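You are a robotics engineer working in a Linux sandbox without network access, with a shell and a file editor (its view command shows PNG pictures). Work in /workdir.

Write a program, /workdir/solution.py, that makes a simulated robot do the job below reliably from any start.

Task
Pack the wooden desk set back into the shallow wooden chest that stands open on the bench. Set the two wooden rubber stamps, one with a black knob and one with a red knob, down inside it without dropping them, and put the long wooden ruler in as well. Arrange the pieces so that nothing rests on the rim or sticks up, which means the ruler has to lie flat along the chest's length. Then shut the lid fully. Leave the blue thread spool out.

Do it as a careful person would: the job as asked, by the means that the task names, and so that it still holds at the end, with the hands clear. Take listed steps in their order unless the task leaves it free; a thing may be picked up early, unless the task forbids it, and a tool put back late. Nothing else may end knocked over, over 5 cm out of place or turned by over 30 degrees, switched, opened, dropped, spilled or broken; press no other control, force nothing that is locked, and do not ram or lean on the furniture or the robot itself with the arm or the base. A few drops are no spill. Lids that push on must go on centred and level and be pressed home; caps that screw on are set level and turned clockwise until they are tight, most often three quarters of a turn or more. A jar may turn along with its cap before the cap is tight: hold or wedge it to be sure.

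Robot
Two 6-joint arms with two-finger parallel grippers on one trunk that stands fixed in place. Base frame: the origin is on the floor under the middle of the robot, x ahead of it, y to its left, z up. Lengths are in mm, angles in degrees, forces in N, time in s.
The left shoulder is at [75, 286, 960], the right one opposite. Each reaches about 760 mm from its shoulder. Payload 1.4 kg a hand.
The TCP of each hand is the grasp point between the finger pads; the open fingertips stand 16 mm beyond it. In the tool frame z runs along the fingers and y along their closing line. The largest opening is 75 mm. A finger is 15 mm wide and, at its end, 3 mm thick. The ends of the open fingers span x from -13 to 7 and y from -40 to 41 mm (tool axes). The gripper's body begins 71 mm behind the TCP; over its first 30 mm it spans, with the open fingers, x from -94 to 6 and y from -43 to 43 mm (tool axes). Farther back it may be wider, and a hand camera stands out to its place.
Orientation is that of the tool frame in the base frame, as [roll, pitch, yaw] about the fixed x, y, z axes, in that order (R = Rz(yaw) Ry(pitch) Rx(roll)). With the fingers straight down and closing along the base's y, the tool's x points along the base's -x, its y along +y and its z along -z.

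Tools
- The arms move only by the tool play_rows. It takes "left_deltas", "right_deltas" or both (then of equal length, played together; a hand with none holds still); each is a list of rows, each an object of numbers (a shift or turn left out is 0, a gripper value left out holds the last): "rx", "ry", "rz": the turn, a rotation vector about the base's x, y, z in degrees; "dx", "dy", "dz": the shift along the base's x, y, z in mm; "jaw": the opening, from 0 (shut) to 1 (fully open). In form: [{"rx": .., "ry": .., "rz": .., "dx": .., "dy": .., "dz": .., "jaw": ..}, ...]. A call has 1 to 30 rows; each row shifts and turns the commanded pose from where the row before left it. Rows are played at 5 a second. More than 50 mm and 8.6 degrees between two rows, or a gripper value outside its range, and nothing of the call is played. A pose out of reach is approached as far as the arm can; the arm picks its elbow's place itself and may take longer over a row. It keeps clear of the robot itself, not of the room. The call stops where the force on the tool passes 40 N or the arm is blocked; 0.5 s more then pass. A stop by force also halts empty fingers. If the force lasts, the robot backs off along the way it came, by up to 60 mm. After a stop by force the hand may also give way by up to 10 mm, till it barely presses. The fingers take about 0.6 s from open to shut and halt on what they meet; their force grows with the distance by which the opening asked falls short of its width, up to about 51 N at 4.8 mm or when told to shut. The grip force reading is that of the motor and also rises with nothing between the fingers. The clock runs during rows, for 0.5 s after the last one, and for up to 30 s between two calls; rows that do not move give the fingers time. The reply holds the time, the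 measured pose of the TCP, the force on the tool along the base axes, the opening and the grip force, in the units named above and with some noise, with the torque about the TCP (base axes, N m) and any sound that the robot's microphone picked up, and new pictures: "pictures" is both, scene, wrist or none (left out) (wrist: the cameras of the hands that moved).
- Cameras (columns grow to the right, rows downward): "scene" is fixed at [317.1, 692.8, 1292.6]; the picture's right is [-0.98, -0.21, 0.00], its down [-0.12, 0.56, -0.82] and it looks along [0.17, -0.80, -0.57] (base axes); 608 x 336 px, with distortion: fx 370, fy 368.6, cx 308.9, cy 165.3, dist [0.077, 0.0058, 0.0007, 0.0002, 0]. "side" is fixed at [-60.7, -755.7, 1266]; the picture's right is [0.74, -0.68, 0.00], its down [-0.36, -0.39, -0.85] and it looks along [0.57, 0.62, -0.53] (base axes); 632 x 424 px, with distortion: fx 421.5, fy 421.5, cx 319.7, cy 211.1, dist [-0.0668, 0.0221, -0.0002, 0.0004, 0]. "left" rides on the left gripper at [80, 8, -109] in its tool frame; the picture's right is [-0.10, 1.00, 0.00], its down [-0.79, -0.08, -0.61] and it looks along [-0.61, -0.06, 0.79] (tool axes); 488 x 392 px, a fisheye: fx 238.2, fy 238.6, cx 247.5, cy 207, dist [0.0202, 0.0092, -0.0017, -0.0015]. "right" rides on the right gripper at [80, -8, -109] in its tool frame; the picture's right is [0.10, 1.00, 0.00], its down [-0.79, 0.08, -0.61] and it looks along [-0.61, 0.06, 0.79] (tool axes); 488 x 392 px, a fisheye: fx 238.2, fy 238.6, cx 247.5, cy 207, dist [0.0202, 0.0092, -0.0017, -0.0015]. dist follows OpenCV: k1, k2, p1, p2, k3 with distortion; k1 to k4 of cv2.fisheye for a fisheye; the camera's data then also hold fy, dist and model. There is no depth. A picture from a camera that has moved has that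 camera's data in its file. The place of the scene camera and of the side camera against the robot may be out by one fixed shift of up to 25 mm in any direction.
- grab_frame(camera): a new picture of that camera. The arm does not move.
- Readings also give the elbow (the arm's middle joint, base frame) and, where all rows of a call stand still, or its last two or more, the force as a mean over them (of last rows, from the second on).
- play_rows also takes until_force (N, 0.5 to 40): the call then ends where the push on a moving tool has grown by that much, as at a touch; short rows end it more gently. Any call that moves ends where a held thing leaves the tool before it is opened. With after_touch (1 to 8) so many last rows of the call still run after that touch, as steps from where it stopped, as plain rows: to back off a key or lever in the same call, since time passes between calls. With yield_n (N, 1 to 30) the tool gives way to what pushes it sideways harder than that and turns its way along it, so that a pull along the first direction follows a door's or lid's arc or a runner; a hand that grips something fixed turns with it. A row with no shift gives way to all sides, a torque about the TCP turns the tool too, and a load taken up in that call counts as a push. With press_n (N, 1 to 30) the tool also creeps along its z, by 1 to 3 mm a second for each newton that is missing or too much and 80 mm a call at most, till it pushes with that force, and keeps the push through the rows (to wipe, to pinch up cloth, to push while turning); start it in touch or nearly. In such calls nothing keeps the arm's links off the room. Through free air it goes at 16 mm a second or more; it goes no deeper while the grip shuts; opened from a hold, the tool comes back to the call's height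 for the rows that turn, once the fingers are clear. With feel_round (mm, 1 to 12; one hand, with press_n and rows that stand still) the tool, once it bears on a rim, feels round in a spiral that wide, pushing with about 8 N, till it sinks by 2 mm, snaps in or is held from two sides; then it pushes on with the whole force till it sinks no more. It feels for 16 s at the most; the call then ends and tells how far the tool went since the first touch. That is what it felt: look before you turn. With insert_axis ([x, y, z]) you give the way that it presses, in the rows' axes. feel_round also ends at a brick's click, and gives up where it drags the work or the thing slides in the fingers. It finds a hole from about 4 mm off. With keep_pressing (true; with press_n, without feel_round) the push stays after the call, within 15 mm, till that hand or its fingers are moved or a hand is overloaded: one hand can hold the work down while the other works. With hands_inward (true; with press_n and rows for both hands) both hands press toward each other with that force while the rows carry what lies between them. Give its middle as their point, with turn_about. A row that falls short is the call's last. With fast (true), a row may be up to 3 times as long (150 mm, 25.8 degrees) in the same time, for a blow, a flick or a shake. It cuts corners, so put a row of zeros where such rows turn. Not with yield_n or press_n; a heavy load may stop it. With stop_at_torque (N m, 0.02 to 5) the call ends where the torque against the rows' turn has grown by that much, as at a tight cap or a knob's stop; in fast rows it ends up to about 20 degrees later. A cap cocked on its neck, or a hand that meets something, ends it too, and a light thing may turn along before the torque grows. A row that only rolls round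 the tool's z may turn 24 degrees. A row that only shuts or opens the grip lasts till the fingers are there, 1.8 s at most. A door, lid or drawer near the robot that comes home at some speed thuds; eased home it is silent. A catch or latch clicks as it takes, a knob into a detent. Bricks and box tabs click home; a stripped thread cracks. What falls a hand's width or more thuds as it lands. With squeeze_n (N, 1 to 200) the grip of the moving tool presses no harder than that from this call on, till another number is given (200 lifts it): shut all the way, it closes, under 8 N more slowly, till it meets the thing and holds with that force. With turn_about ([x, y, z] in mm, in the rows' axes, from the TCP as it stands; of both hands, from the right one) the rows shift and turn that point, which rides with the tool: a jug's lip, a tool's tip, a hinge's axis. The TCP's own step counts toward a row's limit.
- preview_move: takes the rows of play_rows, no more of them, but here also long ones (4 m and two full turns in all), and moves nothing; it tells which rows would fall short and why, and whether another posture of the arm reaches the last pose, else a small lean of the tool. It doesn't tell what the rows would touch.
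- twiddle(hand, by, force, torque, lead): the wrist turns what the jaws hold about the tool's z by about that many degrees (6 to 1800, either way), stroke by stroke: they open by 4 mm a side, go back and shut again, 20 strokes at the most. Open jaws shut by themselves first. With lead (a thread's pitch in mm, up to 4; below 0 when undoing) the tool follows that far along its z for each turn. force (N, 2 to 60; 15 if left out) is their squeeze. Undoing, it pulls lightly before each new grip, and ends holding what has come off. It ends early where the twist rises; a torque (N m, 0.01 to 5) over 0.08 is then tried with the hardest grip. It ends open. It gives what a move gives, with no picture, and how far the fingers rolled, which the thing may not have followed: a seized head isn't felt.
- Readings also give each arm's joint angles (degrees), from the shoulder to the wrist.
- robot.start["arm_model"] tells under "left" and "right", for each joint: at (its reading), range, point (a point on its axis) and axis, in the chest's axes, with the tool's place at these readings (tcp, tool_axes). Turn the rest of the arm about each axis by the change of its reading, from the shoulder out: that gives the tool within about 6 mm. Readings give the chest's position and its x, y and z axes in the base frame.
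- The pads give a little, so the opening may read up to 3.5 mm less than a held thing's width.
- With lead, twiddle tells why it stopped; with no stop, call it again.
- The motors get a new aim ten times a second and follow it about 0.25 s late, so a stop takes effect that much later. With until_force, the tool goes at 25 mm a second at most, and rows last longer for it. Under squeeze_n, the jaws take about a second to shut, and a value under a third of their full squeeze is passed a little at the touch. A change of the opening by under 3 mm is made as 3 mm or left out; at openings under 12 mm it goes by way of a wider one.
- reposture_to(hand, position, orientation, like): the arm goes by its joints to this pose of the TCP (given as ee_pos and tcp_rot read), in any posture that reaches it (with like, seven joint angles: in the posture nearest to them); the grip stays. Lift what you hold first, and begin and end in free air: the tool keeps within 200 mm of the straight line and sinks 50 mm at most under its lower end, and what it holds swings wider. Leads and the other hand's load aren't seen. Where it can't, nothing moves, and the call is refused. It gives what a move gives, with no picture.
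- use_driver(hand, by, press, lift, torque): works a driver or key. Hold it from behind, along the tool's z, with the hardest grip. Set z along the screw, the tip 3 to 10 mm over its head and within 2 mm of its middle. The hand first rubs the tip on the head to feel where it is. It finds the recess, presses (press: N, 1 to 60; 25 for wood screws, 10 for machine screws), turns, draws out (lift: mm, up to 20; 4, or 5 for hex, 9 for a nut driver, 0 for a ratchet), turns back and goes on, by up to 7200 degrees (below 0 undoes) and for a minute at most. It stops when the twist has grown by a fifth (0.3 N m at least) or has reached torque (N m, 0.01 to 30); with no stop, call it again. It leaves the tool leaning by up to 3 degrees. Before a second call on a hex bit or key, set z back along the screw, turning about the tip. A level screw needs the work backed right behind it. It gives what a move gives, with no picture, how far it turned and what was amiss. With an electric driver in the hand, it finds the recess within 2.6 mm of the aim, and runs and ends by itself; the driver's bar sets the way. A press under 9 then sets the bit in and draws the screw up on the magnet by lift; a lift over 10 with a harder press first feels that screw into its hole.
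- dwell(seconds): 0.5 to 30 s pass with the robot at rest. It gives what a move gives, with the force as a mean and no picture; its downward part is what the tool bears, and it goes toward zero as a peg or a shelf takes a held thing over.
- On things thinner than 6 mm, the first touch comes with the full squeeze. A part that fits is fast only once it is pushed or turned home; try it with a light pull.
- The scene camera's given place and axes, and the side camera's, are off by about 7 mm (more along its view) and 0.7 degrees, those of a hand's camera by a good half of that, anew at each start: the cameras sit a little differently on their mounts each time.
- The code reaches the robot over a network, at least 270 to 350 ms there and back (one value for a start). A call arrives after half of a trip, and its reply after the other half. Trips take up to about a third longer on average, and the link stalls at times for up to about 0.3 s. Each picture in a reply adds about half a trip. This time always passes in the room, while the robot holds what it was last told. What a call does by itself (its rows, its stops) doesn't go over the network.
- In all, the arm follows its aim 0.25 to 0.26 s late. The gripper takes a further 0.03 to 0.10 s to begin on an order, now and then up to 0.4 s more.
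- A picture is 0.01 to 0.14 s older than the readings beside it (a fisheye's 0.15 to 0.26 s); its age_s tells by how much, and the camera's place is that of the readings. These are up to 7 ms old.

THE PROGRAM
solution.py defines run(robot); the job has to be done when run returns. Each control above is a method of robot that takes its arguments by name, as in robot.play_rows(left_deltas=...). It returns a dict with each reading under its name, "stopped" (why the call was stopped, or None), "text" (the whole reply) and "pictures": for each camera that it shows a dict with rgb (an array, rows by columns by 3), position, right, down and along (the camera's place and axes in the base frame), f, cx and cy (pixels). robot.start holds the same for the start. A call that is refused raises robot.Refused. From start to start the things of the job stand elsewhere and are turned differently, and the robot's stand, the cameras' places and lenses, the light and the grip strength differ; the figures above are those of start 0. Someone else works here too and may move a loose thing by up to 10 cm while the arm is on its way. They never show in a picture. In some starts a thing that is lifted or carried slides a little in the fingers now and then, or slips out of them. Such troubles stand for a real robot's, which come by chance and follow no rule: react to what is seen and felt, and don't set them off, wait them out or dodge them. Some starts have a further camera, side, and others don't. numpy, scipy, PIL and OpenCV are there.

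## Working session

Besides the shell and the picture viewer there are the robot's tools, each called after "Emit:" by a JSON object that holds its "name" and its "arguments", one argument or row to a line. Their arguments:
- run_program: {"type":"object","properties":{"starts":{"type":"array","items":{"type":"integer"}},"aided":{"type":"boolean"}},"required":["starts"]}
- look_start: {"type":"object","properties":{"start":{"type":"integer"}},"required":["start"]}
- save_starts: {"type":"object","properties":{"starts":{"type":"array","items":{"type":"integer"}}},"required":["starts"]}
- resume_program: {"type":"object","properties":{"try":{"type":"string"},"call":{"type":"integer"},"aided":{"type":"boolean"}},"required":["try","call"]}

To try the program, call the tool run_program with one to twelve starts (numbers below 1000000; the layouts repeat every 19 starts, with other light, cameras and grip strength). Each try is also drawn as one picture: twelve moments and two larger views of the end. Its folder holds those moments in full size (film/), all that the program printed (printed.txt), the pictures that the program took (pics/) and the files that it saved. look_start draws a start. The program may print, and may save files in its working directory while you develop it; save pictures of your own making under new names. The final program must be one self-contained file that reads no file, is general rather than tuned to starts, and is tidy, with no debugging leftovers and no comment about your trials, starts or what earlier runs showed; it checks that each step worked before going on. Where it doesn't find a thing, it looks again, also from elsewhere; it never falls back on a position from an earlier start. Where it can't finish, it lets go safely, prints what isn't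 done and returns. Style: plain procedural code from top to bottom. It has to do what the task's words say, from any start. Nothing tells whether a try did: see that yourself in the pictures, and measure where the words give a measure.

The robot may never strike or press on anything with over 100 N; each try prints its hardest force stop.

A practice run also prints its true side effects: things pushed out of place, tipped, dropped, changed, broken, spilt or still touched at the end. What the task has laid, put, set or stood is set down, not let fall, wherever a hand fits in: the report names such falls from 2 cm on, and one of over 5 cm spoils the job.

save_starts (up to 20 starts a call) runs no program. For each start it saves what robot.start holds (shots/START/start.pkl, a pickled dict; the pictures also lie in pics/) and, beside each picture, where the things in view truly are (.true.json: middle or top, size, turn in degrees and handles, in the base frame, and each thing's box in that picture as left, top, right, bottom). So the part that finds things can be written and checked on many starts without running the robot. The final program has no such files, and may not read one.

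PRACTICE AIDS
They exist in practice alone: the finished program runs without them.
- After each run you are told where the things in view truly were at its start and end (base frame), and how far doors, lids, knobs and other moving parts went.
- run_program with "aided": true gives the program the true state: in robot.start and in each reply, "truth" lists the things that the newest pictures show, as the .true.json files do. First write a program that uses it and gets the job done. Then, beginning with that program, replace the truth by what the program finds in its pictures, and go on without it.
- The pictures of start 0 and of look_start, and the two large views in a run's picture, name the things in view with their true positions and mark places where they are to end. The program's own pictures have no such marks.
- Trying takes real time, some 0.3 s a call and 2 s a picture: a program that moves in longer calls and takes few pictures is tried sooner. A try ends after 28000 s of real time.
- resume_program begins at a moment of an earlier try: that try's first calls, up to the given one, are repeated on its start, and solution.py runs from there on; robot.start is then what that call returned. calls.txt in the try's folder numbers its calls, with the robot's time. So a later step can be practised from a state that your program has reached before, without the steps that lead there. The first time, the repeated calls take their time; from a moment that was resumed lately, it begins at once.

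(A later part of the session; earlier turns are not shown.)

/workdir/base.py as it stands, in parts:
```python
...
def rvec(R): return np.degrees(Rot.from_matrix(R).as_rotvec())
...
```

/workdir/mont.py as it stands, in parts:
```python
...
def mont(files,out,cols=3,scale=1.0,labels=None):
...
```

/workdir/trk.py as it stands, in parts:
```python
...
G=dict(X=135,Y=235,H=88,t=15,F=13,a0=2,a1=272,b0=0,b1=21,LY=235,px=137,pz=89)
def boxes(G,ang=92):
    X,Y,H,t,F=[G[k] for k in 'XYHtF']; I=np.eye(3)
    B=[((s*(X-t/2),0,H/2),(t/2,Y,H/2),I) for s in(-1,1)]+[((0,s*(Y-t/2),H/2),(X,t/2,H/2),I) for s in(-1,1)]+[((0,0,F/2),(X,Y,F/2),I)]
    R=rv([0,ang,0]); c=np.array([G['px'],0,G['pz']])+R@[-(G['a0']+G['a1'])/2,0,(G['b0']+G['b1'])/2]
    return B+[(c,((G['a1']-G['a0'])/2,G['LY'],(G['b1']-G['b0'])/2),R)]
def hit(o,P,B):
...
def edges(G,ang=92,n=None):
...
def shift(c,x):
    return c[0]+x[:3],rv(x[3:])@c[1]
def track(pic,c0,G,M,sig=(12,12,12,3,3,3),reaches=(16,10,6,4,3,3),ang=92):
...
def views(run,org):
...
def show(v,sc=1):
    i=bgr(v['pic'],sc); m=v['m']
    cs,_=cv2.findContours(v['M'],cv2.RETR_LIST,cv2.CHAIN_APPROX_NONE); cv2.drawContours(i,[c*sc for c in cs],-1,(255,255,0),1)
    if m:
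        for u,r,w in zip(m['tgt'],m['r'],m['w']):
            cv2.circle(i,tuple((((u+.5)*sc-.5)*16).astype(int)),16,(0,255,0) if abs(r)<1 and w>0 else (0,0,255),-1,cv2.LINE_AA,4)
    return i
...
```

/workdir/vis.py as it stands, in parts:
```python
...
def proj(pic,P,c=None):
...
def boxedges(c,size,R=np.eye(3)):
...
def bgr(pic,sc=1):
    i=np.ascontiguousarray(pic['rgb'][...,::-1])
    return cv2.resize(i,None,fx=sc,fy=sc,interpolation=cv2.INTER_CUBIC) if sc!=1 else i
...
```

```bash
cd /workdir; cat > t1.py <<'E'
from trk import *
import sys
G.update(H=86,F=13.5,t=14.8,a1=274,b0=2,LY=236)
np.set_printoptions(linewidth=200,suppress=True)
C={1:(540,185),2:(540,185),5:(440,35),7:(490,85),9:(540,85),12:(440,85)}
for s,c in C.items():
    V=views(f'007_start{s}',np.array([*c,455.]))
    print('start',s)
    for v in V:
        v['c'],x,v['m']=track(v['pic'],v['c0'],G,v['M'],reaches=(24,16,10,6,4,3,3))
        m=v['m']; print(v['h'][0],np.round(v['r'][v['h']+'_joint angles']).astype(int),x.round(1),m and (len(m['r']),float(m['good'].round(2))))
    if s==1: mont([show(v) for v in V[:12]],'v/a.png',4)
E
python3 t1.py
```

```text
start 1
l [30 13  0 91 76 90 29] [ 6.7  1.9  3.9  2.6  2.  -1.2] (244, 0.76)
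r [29 11  0 92 76 90 29] [ 1.2 -9.6 11.3 -2.   2.8 -3.8] (332, 0.56)
r [39 59  0 56 55 93 19] [ -1.1 -10.7   9.3  -2.2   3.1  -4.1] (312, 0.61)
r [ 29  52   0 100  20  87 -21] [-6.7 -6.7 -1.7 -1.9  3.  -3.7] (113, 0.83)
r [ 22  64   0  94  15  77 -67] [  0.1 -13.6   8.9  -2.5   5.2  -3.5] (149, 0.94)
r [ 35  63   0  95  -6  80 -57] [-6.1 -2.9 -3.7 -2.4  4.6 -3.8] (216, 0.53)
r [39 74  0 66 14 93  8] [ 4.   5.5 -1.5 -2.7  2.7 -0.9] (265, 0.26)
r [ 28  46   0 106  10  99  26] [ 0.7 -1.4  6.2 -1.4  3.7 -3.7] (244, 0.68)
r [ 14  54   0 117 -16  96  13] [-0.2  3.4  6.8 -0.1  4.1 -3.7] (137, 0.82)
r [ 16  80   0  74  18  66 -72] [-4.1  0.7 -2.1 -1.7  0.4  0.9] (112, 0.17)
r [ 34  66   0  64  50  89 -56] [-3.8 -6.9  8.2 -4.   2.3 -3.8] (184, 0.69)
r [39 60  0 56 55 93 18] [ -0.8 -10.6   7.9  -2.3   3.2  -4. ] (288, 0.59)
r [  0   2   0 122  57  90   0] [ 3.9  3.  18.3 -0.7  4.  -3.8] (336, 0.68)
l [  9  35   0 100  35  91   9] [ 4.5  7.7  3.2  1.3  2.7 -1.2] (335, 0.72)
l [  8  54   0 108  -7  85 -10] [ 5.3  5.5  4.7  1.3  2.6 -1.1] (257, 0.53)
l [  2  57   0  85  37  80 -88] [-1.8  1.5 -0.2  0.2  2.1  0.6] (167, 0.45)
l [ 13  28   0 124   0  96 -79] [11.7  1.8  5.5  1.6  2.6 -1.6] (262, 0.76)
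l [ 10  35   0 100  35  92   9] [ 4.7  6.6  2.9  1.5  2.7 -1.6] (346, 0.72)
start 2
l [17 14  0 89 77 90 17] [ 2.1 -3.1 10.8 -1.9  0.4 -0.5] (261, 0.74)
r [42 13  0 82 85 90 42] [-2.5  1.9  1.9 -0.5 -2.3  0.6] (357, 0.76)
r [39 59  0 56 56 93 19] [-3.1  0.5  8.7 -0.4 -1.3  0.3] (327, 0.6)
r [ 29  51   0 100  20  87 -21] [ 1.  -5.7  4.3 -0.1 -1.1  0.4] (156, 0.83)
r [ 22  64   0  94  15  76 -67] [ 0.8 -3.1 10.9 -1.3 -1.5  0.5] (157, 0.8)
r [ 35  62   0  95  -7  80 -57] [-3.2 -6.2  7.5 -0.7 -1.6 -0.4] (236, 0.71)
r [39 74  0 67 14 94  8] [-3.  -1.9  4.6 -0.5 -1.  -0.3] (293, 0.61)
r [ 28  46   0 106  10  99  26] [-4.6  0.4  7.9 -0.6 -1.1  0.3] (306, 0.74)
r [ 14  54   0 117 -16  96  12] [-1.1  4.2 -2.6 -0.4 -1.4 -0.1] (150, 0.67)
r [ 16  80   0  76  16  66 -72] [ 0.5 -6.   6.  -1.1 -1.4  0.1] (109, 0.79)
r [ 35  65   0  66  50  90 -55] [ 3.1  1.9 10.9 -1.2 -1.1  0.3] (190, 0.81)
r [39 60  0 55 56 93 19] [ 0.1 -1.6  7.3 -0.4 -1.1  0.1] (322, 0.61)
r [  0   1   0 121  57  90   0] [-6.7 -2.9 11.4 -1.1 -1.5  0.5] (335, 0.77)
l [  9  35   0 100  35  91   8] [-5.2  1.9  6.2 -1.8 -0.3 -1. ] (341, 0.6)
l [  8  54   0 108  -7  85 -11] [-1.6  5.5 10.8 -1.6  0.7 -1.8] (258, 0.6)
l [  1  57   0  85  37  80 -88] [-7.1 -0.8  2.1 -2.  -1.8 -0.8] (167, 0.71)
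l [ 13  28   0 124   0  96 -79] [ 2.   5.3 11.9 -1.2  0.8 -1.6] (257, 0.76)
l [ 10  35   0 100  35  92   9] [-5.2  0.8  6.1 -1.8 -0.2 -1.4] (345, 0.58)
start 5
l [48 26  0 73 81 90 48] [-5.  -0.9  4.2  0.7  0.6 -0.6] (272, 0.5)
r [-8 10  0 95 76 90 -8] [-1.1 -7.1  8.1 -0.2 -0.6  1.3] (368, 0.66)
r [ 30  24   0 118  28  92  10] [-0.9 -7.4  7.  -0.3 -0.8  1.2] (326, 0.64)
r [ 10  33   0 140   0  84 -39] [-0.5 -4.   5.2 -0.8 -1.   1.2] (169, 0.9)
r [  1  54   0 129  -4  75 -88] [ 6.9 -6.6  6.9 -0.4 -0.5  1.6] (164, 0.88)
r [ 22  49   0 138 -34  74 -69] [ 2.8 -7.3  5.7 -0.8 -1.1  0.9] (238, 0.87)
r [ 30  53   0 123 -22  90   0] [-0.5 -7.1  4.2 -0.9 -0.9  0.8] (265, 0.74)
r [  8  27   0 145 -12  92   7] [-0.1 -3.1 10.4 -0.9  0.1  1.2] (314, 0.89)
r [-15  49   0 142 -36  84 -13] [-4.7 -2.5  3.4 -0.9 -0.7  0.9] (166, 0.92)
r [ -5  70   0 108   4  65 -94] [ 7.1 -6.6  4.6 -0.7 -0.6  1.4] (114, 0.95)
r [ 23  39   0 122  21  90 -67] [ 9.5 -2.1 10.1 -0.9  0.2  1.3] (199, 0.91)
r [ 30  25   0 118  28  91  10] [-1.  -7.8  6.2 -0.3 -0.8  1. ] (319, 0.64)
r [  0   1   0 123  57  90   1] [-3.3 -1.8 11.4 -0.6 -0.7  1.1] (321, 0.8)
l [ 36  29   0 110  33  95  35] [-9.5  1.   9.9  0.1  0.6  1.7] (337, 0.29)
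l [ 35  50   0 119 -14  97  14] [ 7.7  8.5  5.5 -0.3 -0.5 -0.7] (258, 0.6)
l [ 25  48   0 109  20  81 -64] [ 5.1  2.4  4.2 -0.5 -1.1 -0.8] (171, 0.72)
l [ 44  26   0 126   6 110 -50] [ 7.5  8.3 13.8  0.5 -0.3 -0.3] (269, 0.71)
l [ 36  30   0 110  33  96  35] [ 2.3  4.9  6.8 -0.  -1.3 -0.5] (348, 0.56)
start 7
l [43 14  0 90 77 90 42] [ 0.3 -2.6  5.3 -1.4 -1.7 -0.3] (262, 0.72)
r [18 15  0 87 77 90 18] [-0.9  0.9  9.8 -2.2 -1.2  5.7] (376, 0.69)
r [33 36  0 98 37 92 13] [-3.9 -6.6  1.8 -0.9  0.5  1.8] (312, 0.27)
r [ 17  39   0 125   7  85 -32] [ 8.6 -5.2 -3.1 -1.3 -2.1  5.8] (165, 0.65)
r [ 10  57   0 116   5  76 -80] [14.3  6.6  2.  -1.7 -1.9  6.2] (162, 0.94)
r [ 26  53   0 122 -22  76 -65] [-4.6  5.4 -0.4 -3.  -3.5  2.6] (237, 0.46)
r [ 32  59   0 104  -8  91   2] [11.2 -3.  -1.7 -3.7 -2.6  4.8] (256, 0.64)
r [ 16  34   0 130  -3  95  14] [ 4.8 -5.1 -3.  -3.3 -0.8  5.3] (305, 0.82)
r [ -3  50   0 133 -28  89  -3] [ 1.5 -1.  -3.6 -4.  -0.8  4.6] (181, 0.85)
r [  3  73   0  96   9  65 -86] [ 3.2  2.3 -0.1 -1.3 -3.7  4.6] (115, 0.77)
r [ 27  48   0 102  31  89 -64] [-2.1 -0.9  4.8 -0.1 -1.1  4.2] (206, 0.39)
r [32 37  0 98 36 92 12] [-3.9 -5.1 -0.4 -1.   0.6  1.9] (304, 0.26)
r [  0   1   0 121  57  90   0] [ 1.1 -1.9  7.1 -1.9 -0.6  6.1] (288, 0.77)
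l [ 26  31   0 106  34  94  26] [-2.   9.2 12.  -1.5  1.4 -0.2] (339, 0.28)
l [ 25  52   0 114 -11  92   5] [ 8.9  0.6  0.7 -1.9 -1.7 -0.6] (250, 0.71)
l [ 16  52   0  98  28  80 -74] [ 4.9 -0.7 14.7  0.1 -1.1  0.4] (163, 0.55)
l [ 32  27   0 125   3 105 -62] [ 9.4 -7.1  7.2 -1.8 -1.4 -0.3] (245, 0.87)
l [ 26  32   0 105  34  95  25] [-3.9  9.2 11.9 -1.7  1.  -0.5] (343, 0.31)
start 9
l [44 16  0 87 77 90 44] [ 0.6  1.1 -2.8  0.9  0.4  0.6] (218, 0.32)
r [27 10  0 89 81 90 28] [ 3.3 -3.   8.4 -2.7  3.3 -1.1] (378, 0.78)
r [29 44  0 83 42 92  9] [ 3.9 -7.8  6.2 -2.9  3.7 -0.2] (274, 0.48)
r [ 15  45   0 111  15  84 -34] [ 2.4  3.   1.8 -2.9  4.2 -0.9] (151, 0.84)
r [  8  61   0 102  14  76 -81] [ 7.2  1.1  1.  -2.5  5.2 -0.3] (150, 0.93)
r [ 23  57   0 109 -13  74 -68] [ 3.3 -5.  -6.7 -3.1  4.7 -1.4] (218, 0.8)
r [29 64  0 90  0 89 -1] [-1.6 -4.9  2.5 -3.   4.  -1.2] (257, 0.55)
r [ 13  41   0 116   4  94  12] [ 2.9  0.   0.7 -1.5  4.7 -1. ] (250, 0.71)
r [ -2  54   0 120 -19  90  -2] [ 2.4  5.8  2.4 -0.6  4.9 -1.2] (130, 0.82)
r [  3  79   0  78  21  65 -86] [ 4.6  0.1 -0.8 -2.1  5.5 -0.5] (111, 0.91)
r [ 24  56   0  87  39  90 -66] [-0.  -3.3 -3.1 -3.1  2.9 -1.1] (181, 0.8)
r [29 46  0 82 42 91  9] [ 5.5 -7.7  6.3 -2.9  4.  -0.2] (264, 0.43)
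r [  0   2   0 121  57  90   0] [ 5.7  0.3  9.6 -0.8  4.5 -0.7] (276, 0.76)
l [22 40  0 91 40 94 22] [-3.6  2.6  0.4  0.9  0.8  1.2] (338, 0.29)
l [ 22  57   0 101  -3  91   2] [ 2.7 -0.5  9.2  0.8 -1.2  0.8] (261, 0.55)
l [ 14  59   0  80  38  80 -76] [-5.5 -4.2  8.9  2.5 -2.7  1. ] (186, 0.72)
l [ 28  34   0 113   7 103 -66] [-7.5 -8.9 15.7  1.  -2.8  2.3] (314, 0.78)
l [23 41  0 90 40 94 22] [-3.5  3.4  8.6  0.2  0.9  0.8] (341, 0.25)
start 12
l [44 16  0 87 77 90 43] [-2.9  2.2 -2.6  1.8  2.4 -0.1] (254, 0.31)
r [  9   4   0 102  75  90   9] [ 2.7 -0.3 15.3  0.8 -0.4 -0.8] (375, 0.75)
r [ 37  29   0 110  31  93  16] [ 4.2 -0.8  9.8  1.3  0.6 -0.7] (331, 0.64)
r [ 21  34   0 137   0  86 -29] [ 1.5  3.2  7.6  0.2  0.1 -0.5] (194, 0.77)
r [ 11  54   0 129  -6  76 -79] [-0.5 -1.4  5.   0.2 -0.4 -0.3] (175, 0.81)
r [ 30  50   0 134 -32  78 -61] [-0.1 -2.5  7.6  0.2  0.2 -0.2] (239, 0.76)
r [ 36  55   0 116 -16  92   6] [ 2.6 -1.5  4.9  1.1  0.7 -0.3] (275, 0.65)
r [ 18  29   0 142 -10  96  17] [ 2.9  0.7 10.8  1.   0.3 -0.2] (312, 0.75)
r [ -3  50   0 144 -39  89  -3] [ 2.8  6.2 -5.3  0.6 -1.3 -0.6] (149, 0.7)
r [  4  70   0 110  -2  65 -85] [-1.6 -3.6  3.8  0.1 -0.6 -0.6] (107, 0.93)
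r [ 31  42   0 115  24  90 -60] [-1.7  3.7  5.4 -0.  -0.1 -0.9] (199, 0.86)
r [ 37  30   0 111  31  92  16] [ 4.  -0.7  8.4  1.3  0.6 -0.7] (323, 0.61)
r [  0   1   0 122  57  90   0] [ 1.5  0.8 12.7  0.4 -0.7 -0.6] (330, 0.75)
l [ 29  24   0 118  30  94  28] [ 1.4  2.  12.8  1.3  0.9  0.6] (342, 0.5)
l [ 28  48   0 126 -19  94   8] [ 5.3  6.   6.7  0.9  1.8 -0.1] (264, 0.59)
l [ 18  45   0 114  19  80 -72] [-1.5  3.7  4.1  1.3  0.8  0.2] (184, 0.74)
l [ 37  20   0 135   1 107 -57] [ 6.5  2.3 12.9  1.8  1.7  0.3] (273, 0.77)
l [ 29  24   0 117  29  95  29] [ 1.2  0.4 13.   1.5  0.9  0.4] (346, 0.5)
```

View /workdir/v/a.png

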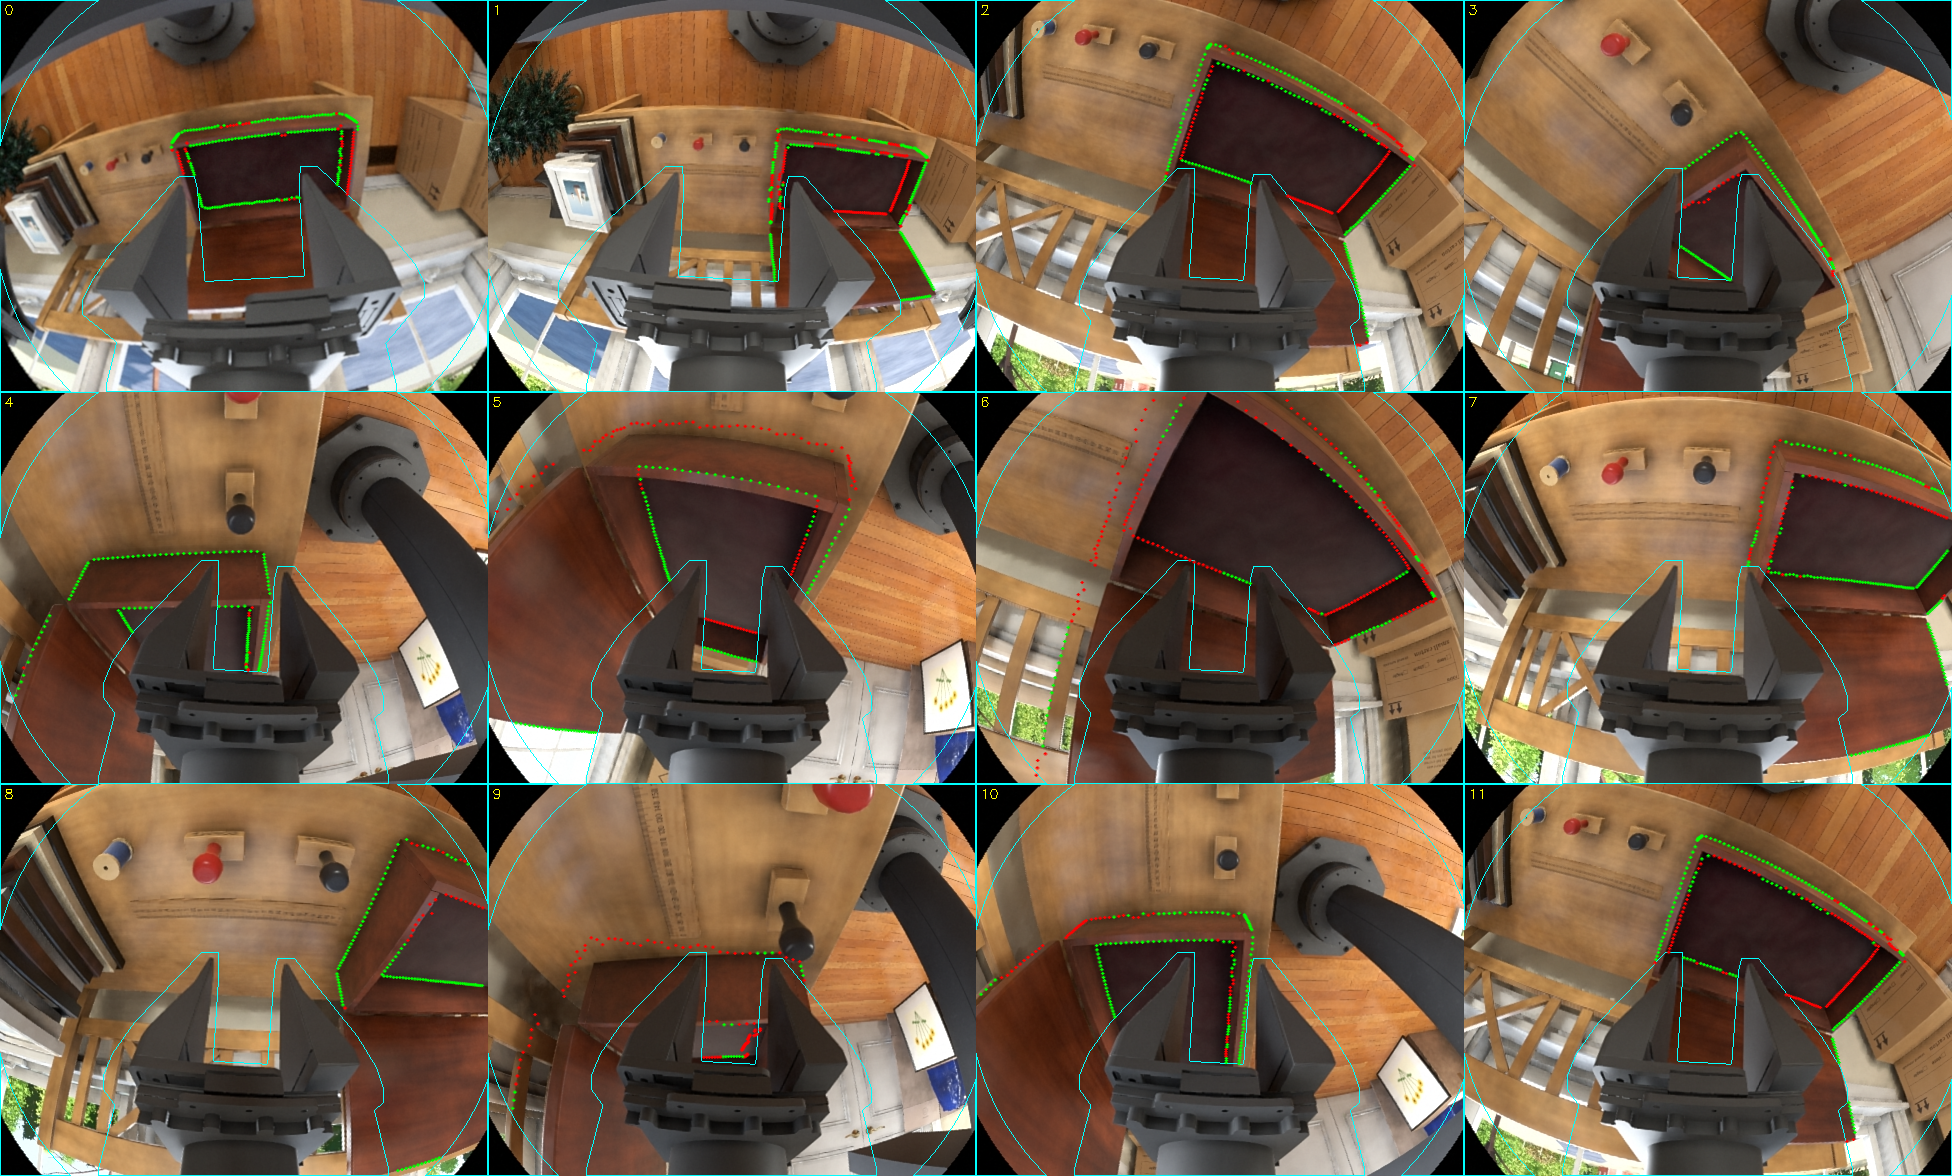

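```bash
cd /workdir; cat > t2.py <<'E'
from trk import *
V=views('007_start12',np.array([440,85,455.]))
ims=[]
for k in (5,6,9,14):
    i=bgr(V[k]['pic'],2).astype(float); ims.append((255*(i/255)**0.6).clip(0,255).astype(np.uint8))
mont(ims,'v/a.png',2)
E
python3 t2.py
```

```text
(no output)
```

View /workdir/v/a.png

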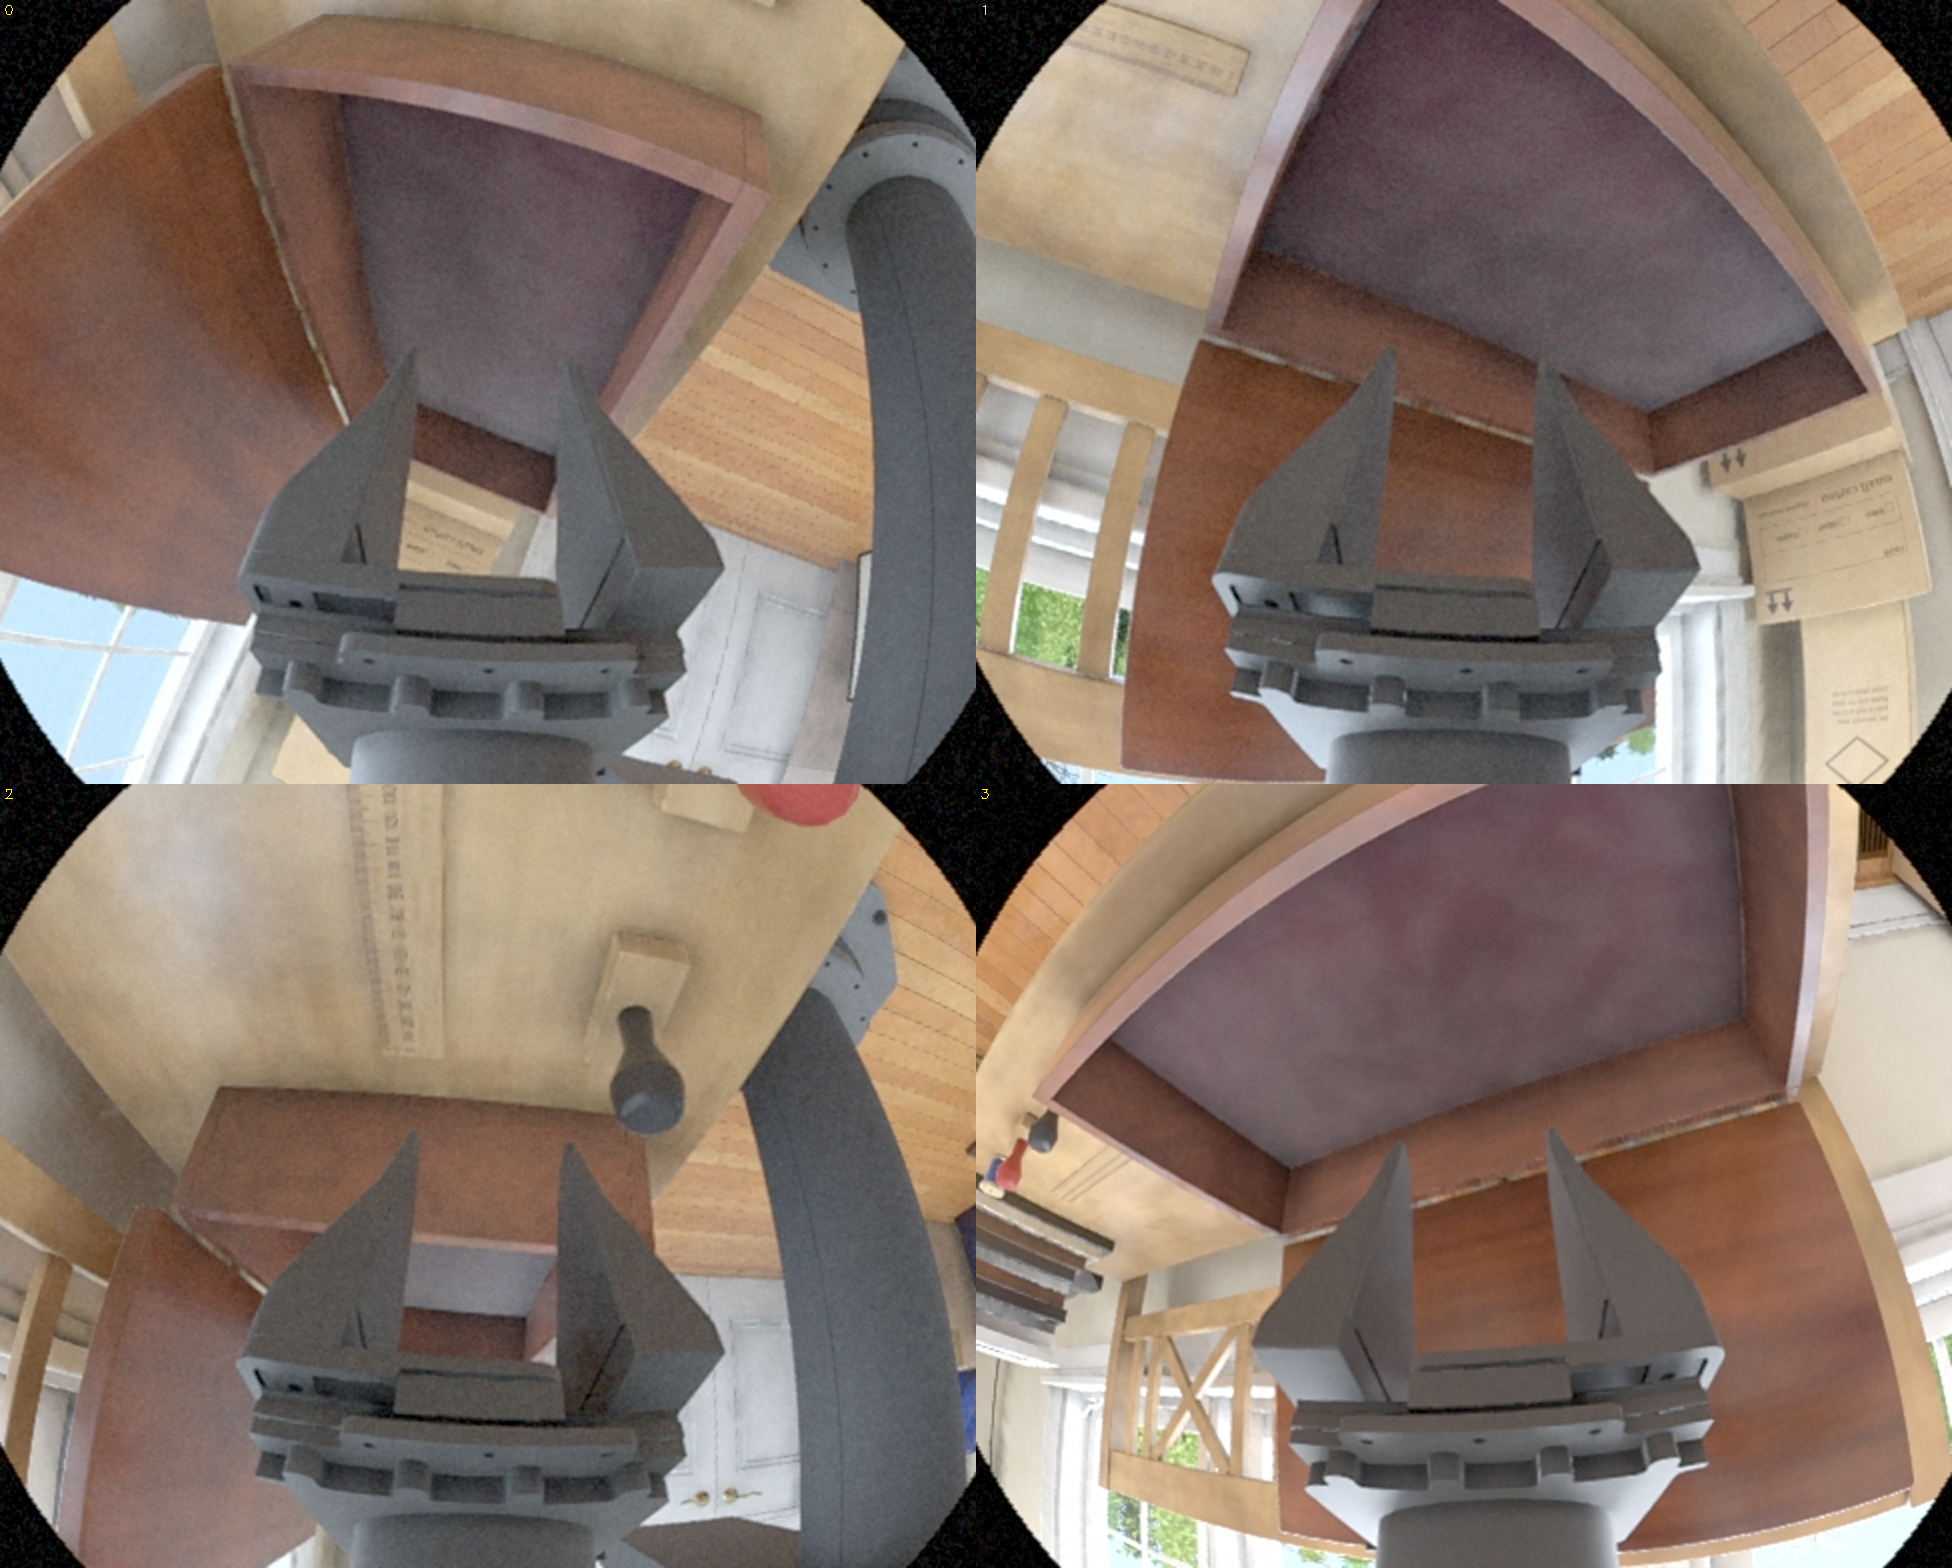

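```bash
cd /workdir; cat > fitg.py <<'E'
from trk import *
import trk,sys
np.set_printoptions(linewidth=200,suppress=True,precision=2)
G.update(H=86,F=13.5,t=13,a1=274,b0=2,LY=236)
C={1:(540,185),2:(540,185),5:(440,35),7:(490,85),9:(540,85),12:(440,85)}
V=[]
for s,c in C.items():
    W=views(f'007_start{s}',np.array([*c,455.])); last={}
    for v in W:
        v['s']=s
        x0=last.get(v['h'],np.zeros(6))
        best=None
        for xx in (x0,np.zeros(6),x0*[0,0,0,1,1,1]):
            c1,x,m=track(v['pic'],shift(v['c0'],xx),G,v['M'],reaches=(24,16,10,6,4,3,3))
            sc=m and (np.abs(m['r'])<2.5).mean()
            if m and (best is None or sc>best[0]): best=(sc,c1,m)
        v['c']=best[1]; v['m']=best[2]
        last[v['h']]=np.r_[v['c'][0]-v['c0'][0],rvec(v['c'][1]@v['c0'][1].T)]
        V.append(v)
pickle.dump(V,open('V.pkl','wb'))
# residual per edge
from collections import defaultdict
D=defaultdict(list)
for v in V:
    m=v['m']
    for i,k,r in zip(m['I'],m['kind'],m['r']): D[i,k].append(r)
E=boxedges((0,0,44),(270,470,88))
P,T,I=edges(G)
for k in sorted(D): print(k,P[I==k[0]].mean(0),len(D[k]),np.percentile(D[k],[10,25,50,75,90]))
E
time python3 fitg.py
```

```text
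(np.int64(0), np.int64(0)) [  -0. -235.    0.] 1562 [-0.35 -0.15 -0.02  0.1   0.26]
(np.int64(1), np.int64(0)) [  -0. -235.   86.] 1327 [-0.68 -0.2   0.11  1.02  3.49]
(np.int64(3), np.int64(0)) [ -0. 235.  86.] 1865 [-0.51 -0.09  0.11  0.78  3.5 ]
(np.int64(4), np.int64(0)) [-135.   -0.    0.] 3362 [-1.07 -0.18  0.02  0.27  1.06]
(np.int64(6), np.int64(0)) [-135.   -0.   86.] 956 [-0.79 -0.37 -0.09  0.11  0.43]
(np.int64(8), np.int64(0)) [-135. -235.   43.] 714 [-1.97 -0.41  0.04  0.38  0.8 ]
(np.int64(9), np.int64(0)) [-135.  235.   43.] 598 [-1.52 -0.48 -0.08  0.36  2.  ]
(np.int64(10), np.int64(0)) [ 135. -235.   43.] 542 [-0.32 -0.11  0.03  0.23  0.61]
(np.int64(12), np.int64(1)) [   0.  -222.    13.5] 1194 [-2.42 -1.86 -0.08  1.52  2.46]
(np.int64(13), np.int64(1)) [   0. -222.   86.] 1270 [-2.5  -1.73 -0.11  0.1   1.03]
(np.int64(14), np.int64(1)) [  0.  222.   13.5] 2071 [-1.12 -0.1   0.67  1.9   2.38]
(np.int64(15), np.int64(1)) [  0. 222.  86.] 49 [-1.01 -0.44 -0.12  0.21  0.64]
(np.int64(16), np.int64(1)) [-122.    -0.    13.5] 1250 [-2.   -1.53 -0.57  0.06  0.54]
(np.int64(17), np.int64(1)) [122.   -0.   13.5] 4216 [-0.84 -0.24  0.1   0.67  1.5 ]
(np.int64(18), np.int64(1)) [-122.   -0.   86.] 2630 [-1.99 -0.32 -0.03  0.13  0.62]
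(np.int64(20), np.int64(0)) [ 143.81 -236.    226.85] 693 [-1.03 -0.38 -0.11  0.05  0.23]
(np.int64(21), np.int64(0)) [ 162.8  -236.    226.18] 598 [-1.   -0.24  0.14  0.76  1.91]
(np.int64(22), np.int64(0)) [143.81 236.   226.85] 986 [-0.31 -0.15 -0.03  0.06  0.21]
(np.int64(24), np.int64(0)) [148.56   0.   362.76] 639 [-0.58 -0.13 -0.02  0.07  0.17]
(np.int64(26), np.int64(0)) [167.55   0.   362.1 ] 563 [-0.13 -0.05  0.04  0.14  0.59]
real	0m29.846s
user	0m29.244s
sys	0m0.261s
```

```bash
cd /workdir; cat > t2.py <<'E'
from trk import *
G.update(H=86,F=13.5,t=13,a1=274,b0=2,LY=236)
V=pickle.load(open('V.pkl','rb'))
W=[v for v in V if v['s']==12]
ims=[]
for k in (5,6,2,14):
    v=W[k]; sc=2
    i=bgr(v['pic'],sc).astype(float); i=(255*(i/255)**0.6).clip(0,255).astype(np.uint8)
    P,T,I=edges(G); t,_=hit(v['c'][0],P,boxes(G)); ok=(1-t)*np.linalg.norm(P-v['c'][0],axis=1)<1.5
    for u in proj(v['pic'],P[ok],v['c'])[::2]: cv2.circle(i,tuple((((u+.5)*sc-.5)*16).astype(int)),14,(0,255,0),-1,cv2.LINE_AA,4)
    ims.append(i)
mont(ims,'v/a.png',2)
E
python3 t2.py
```

```text
(no output)
```

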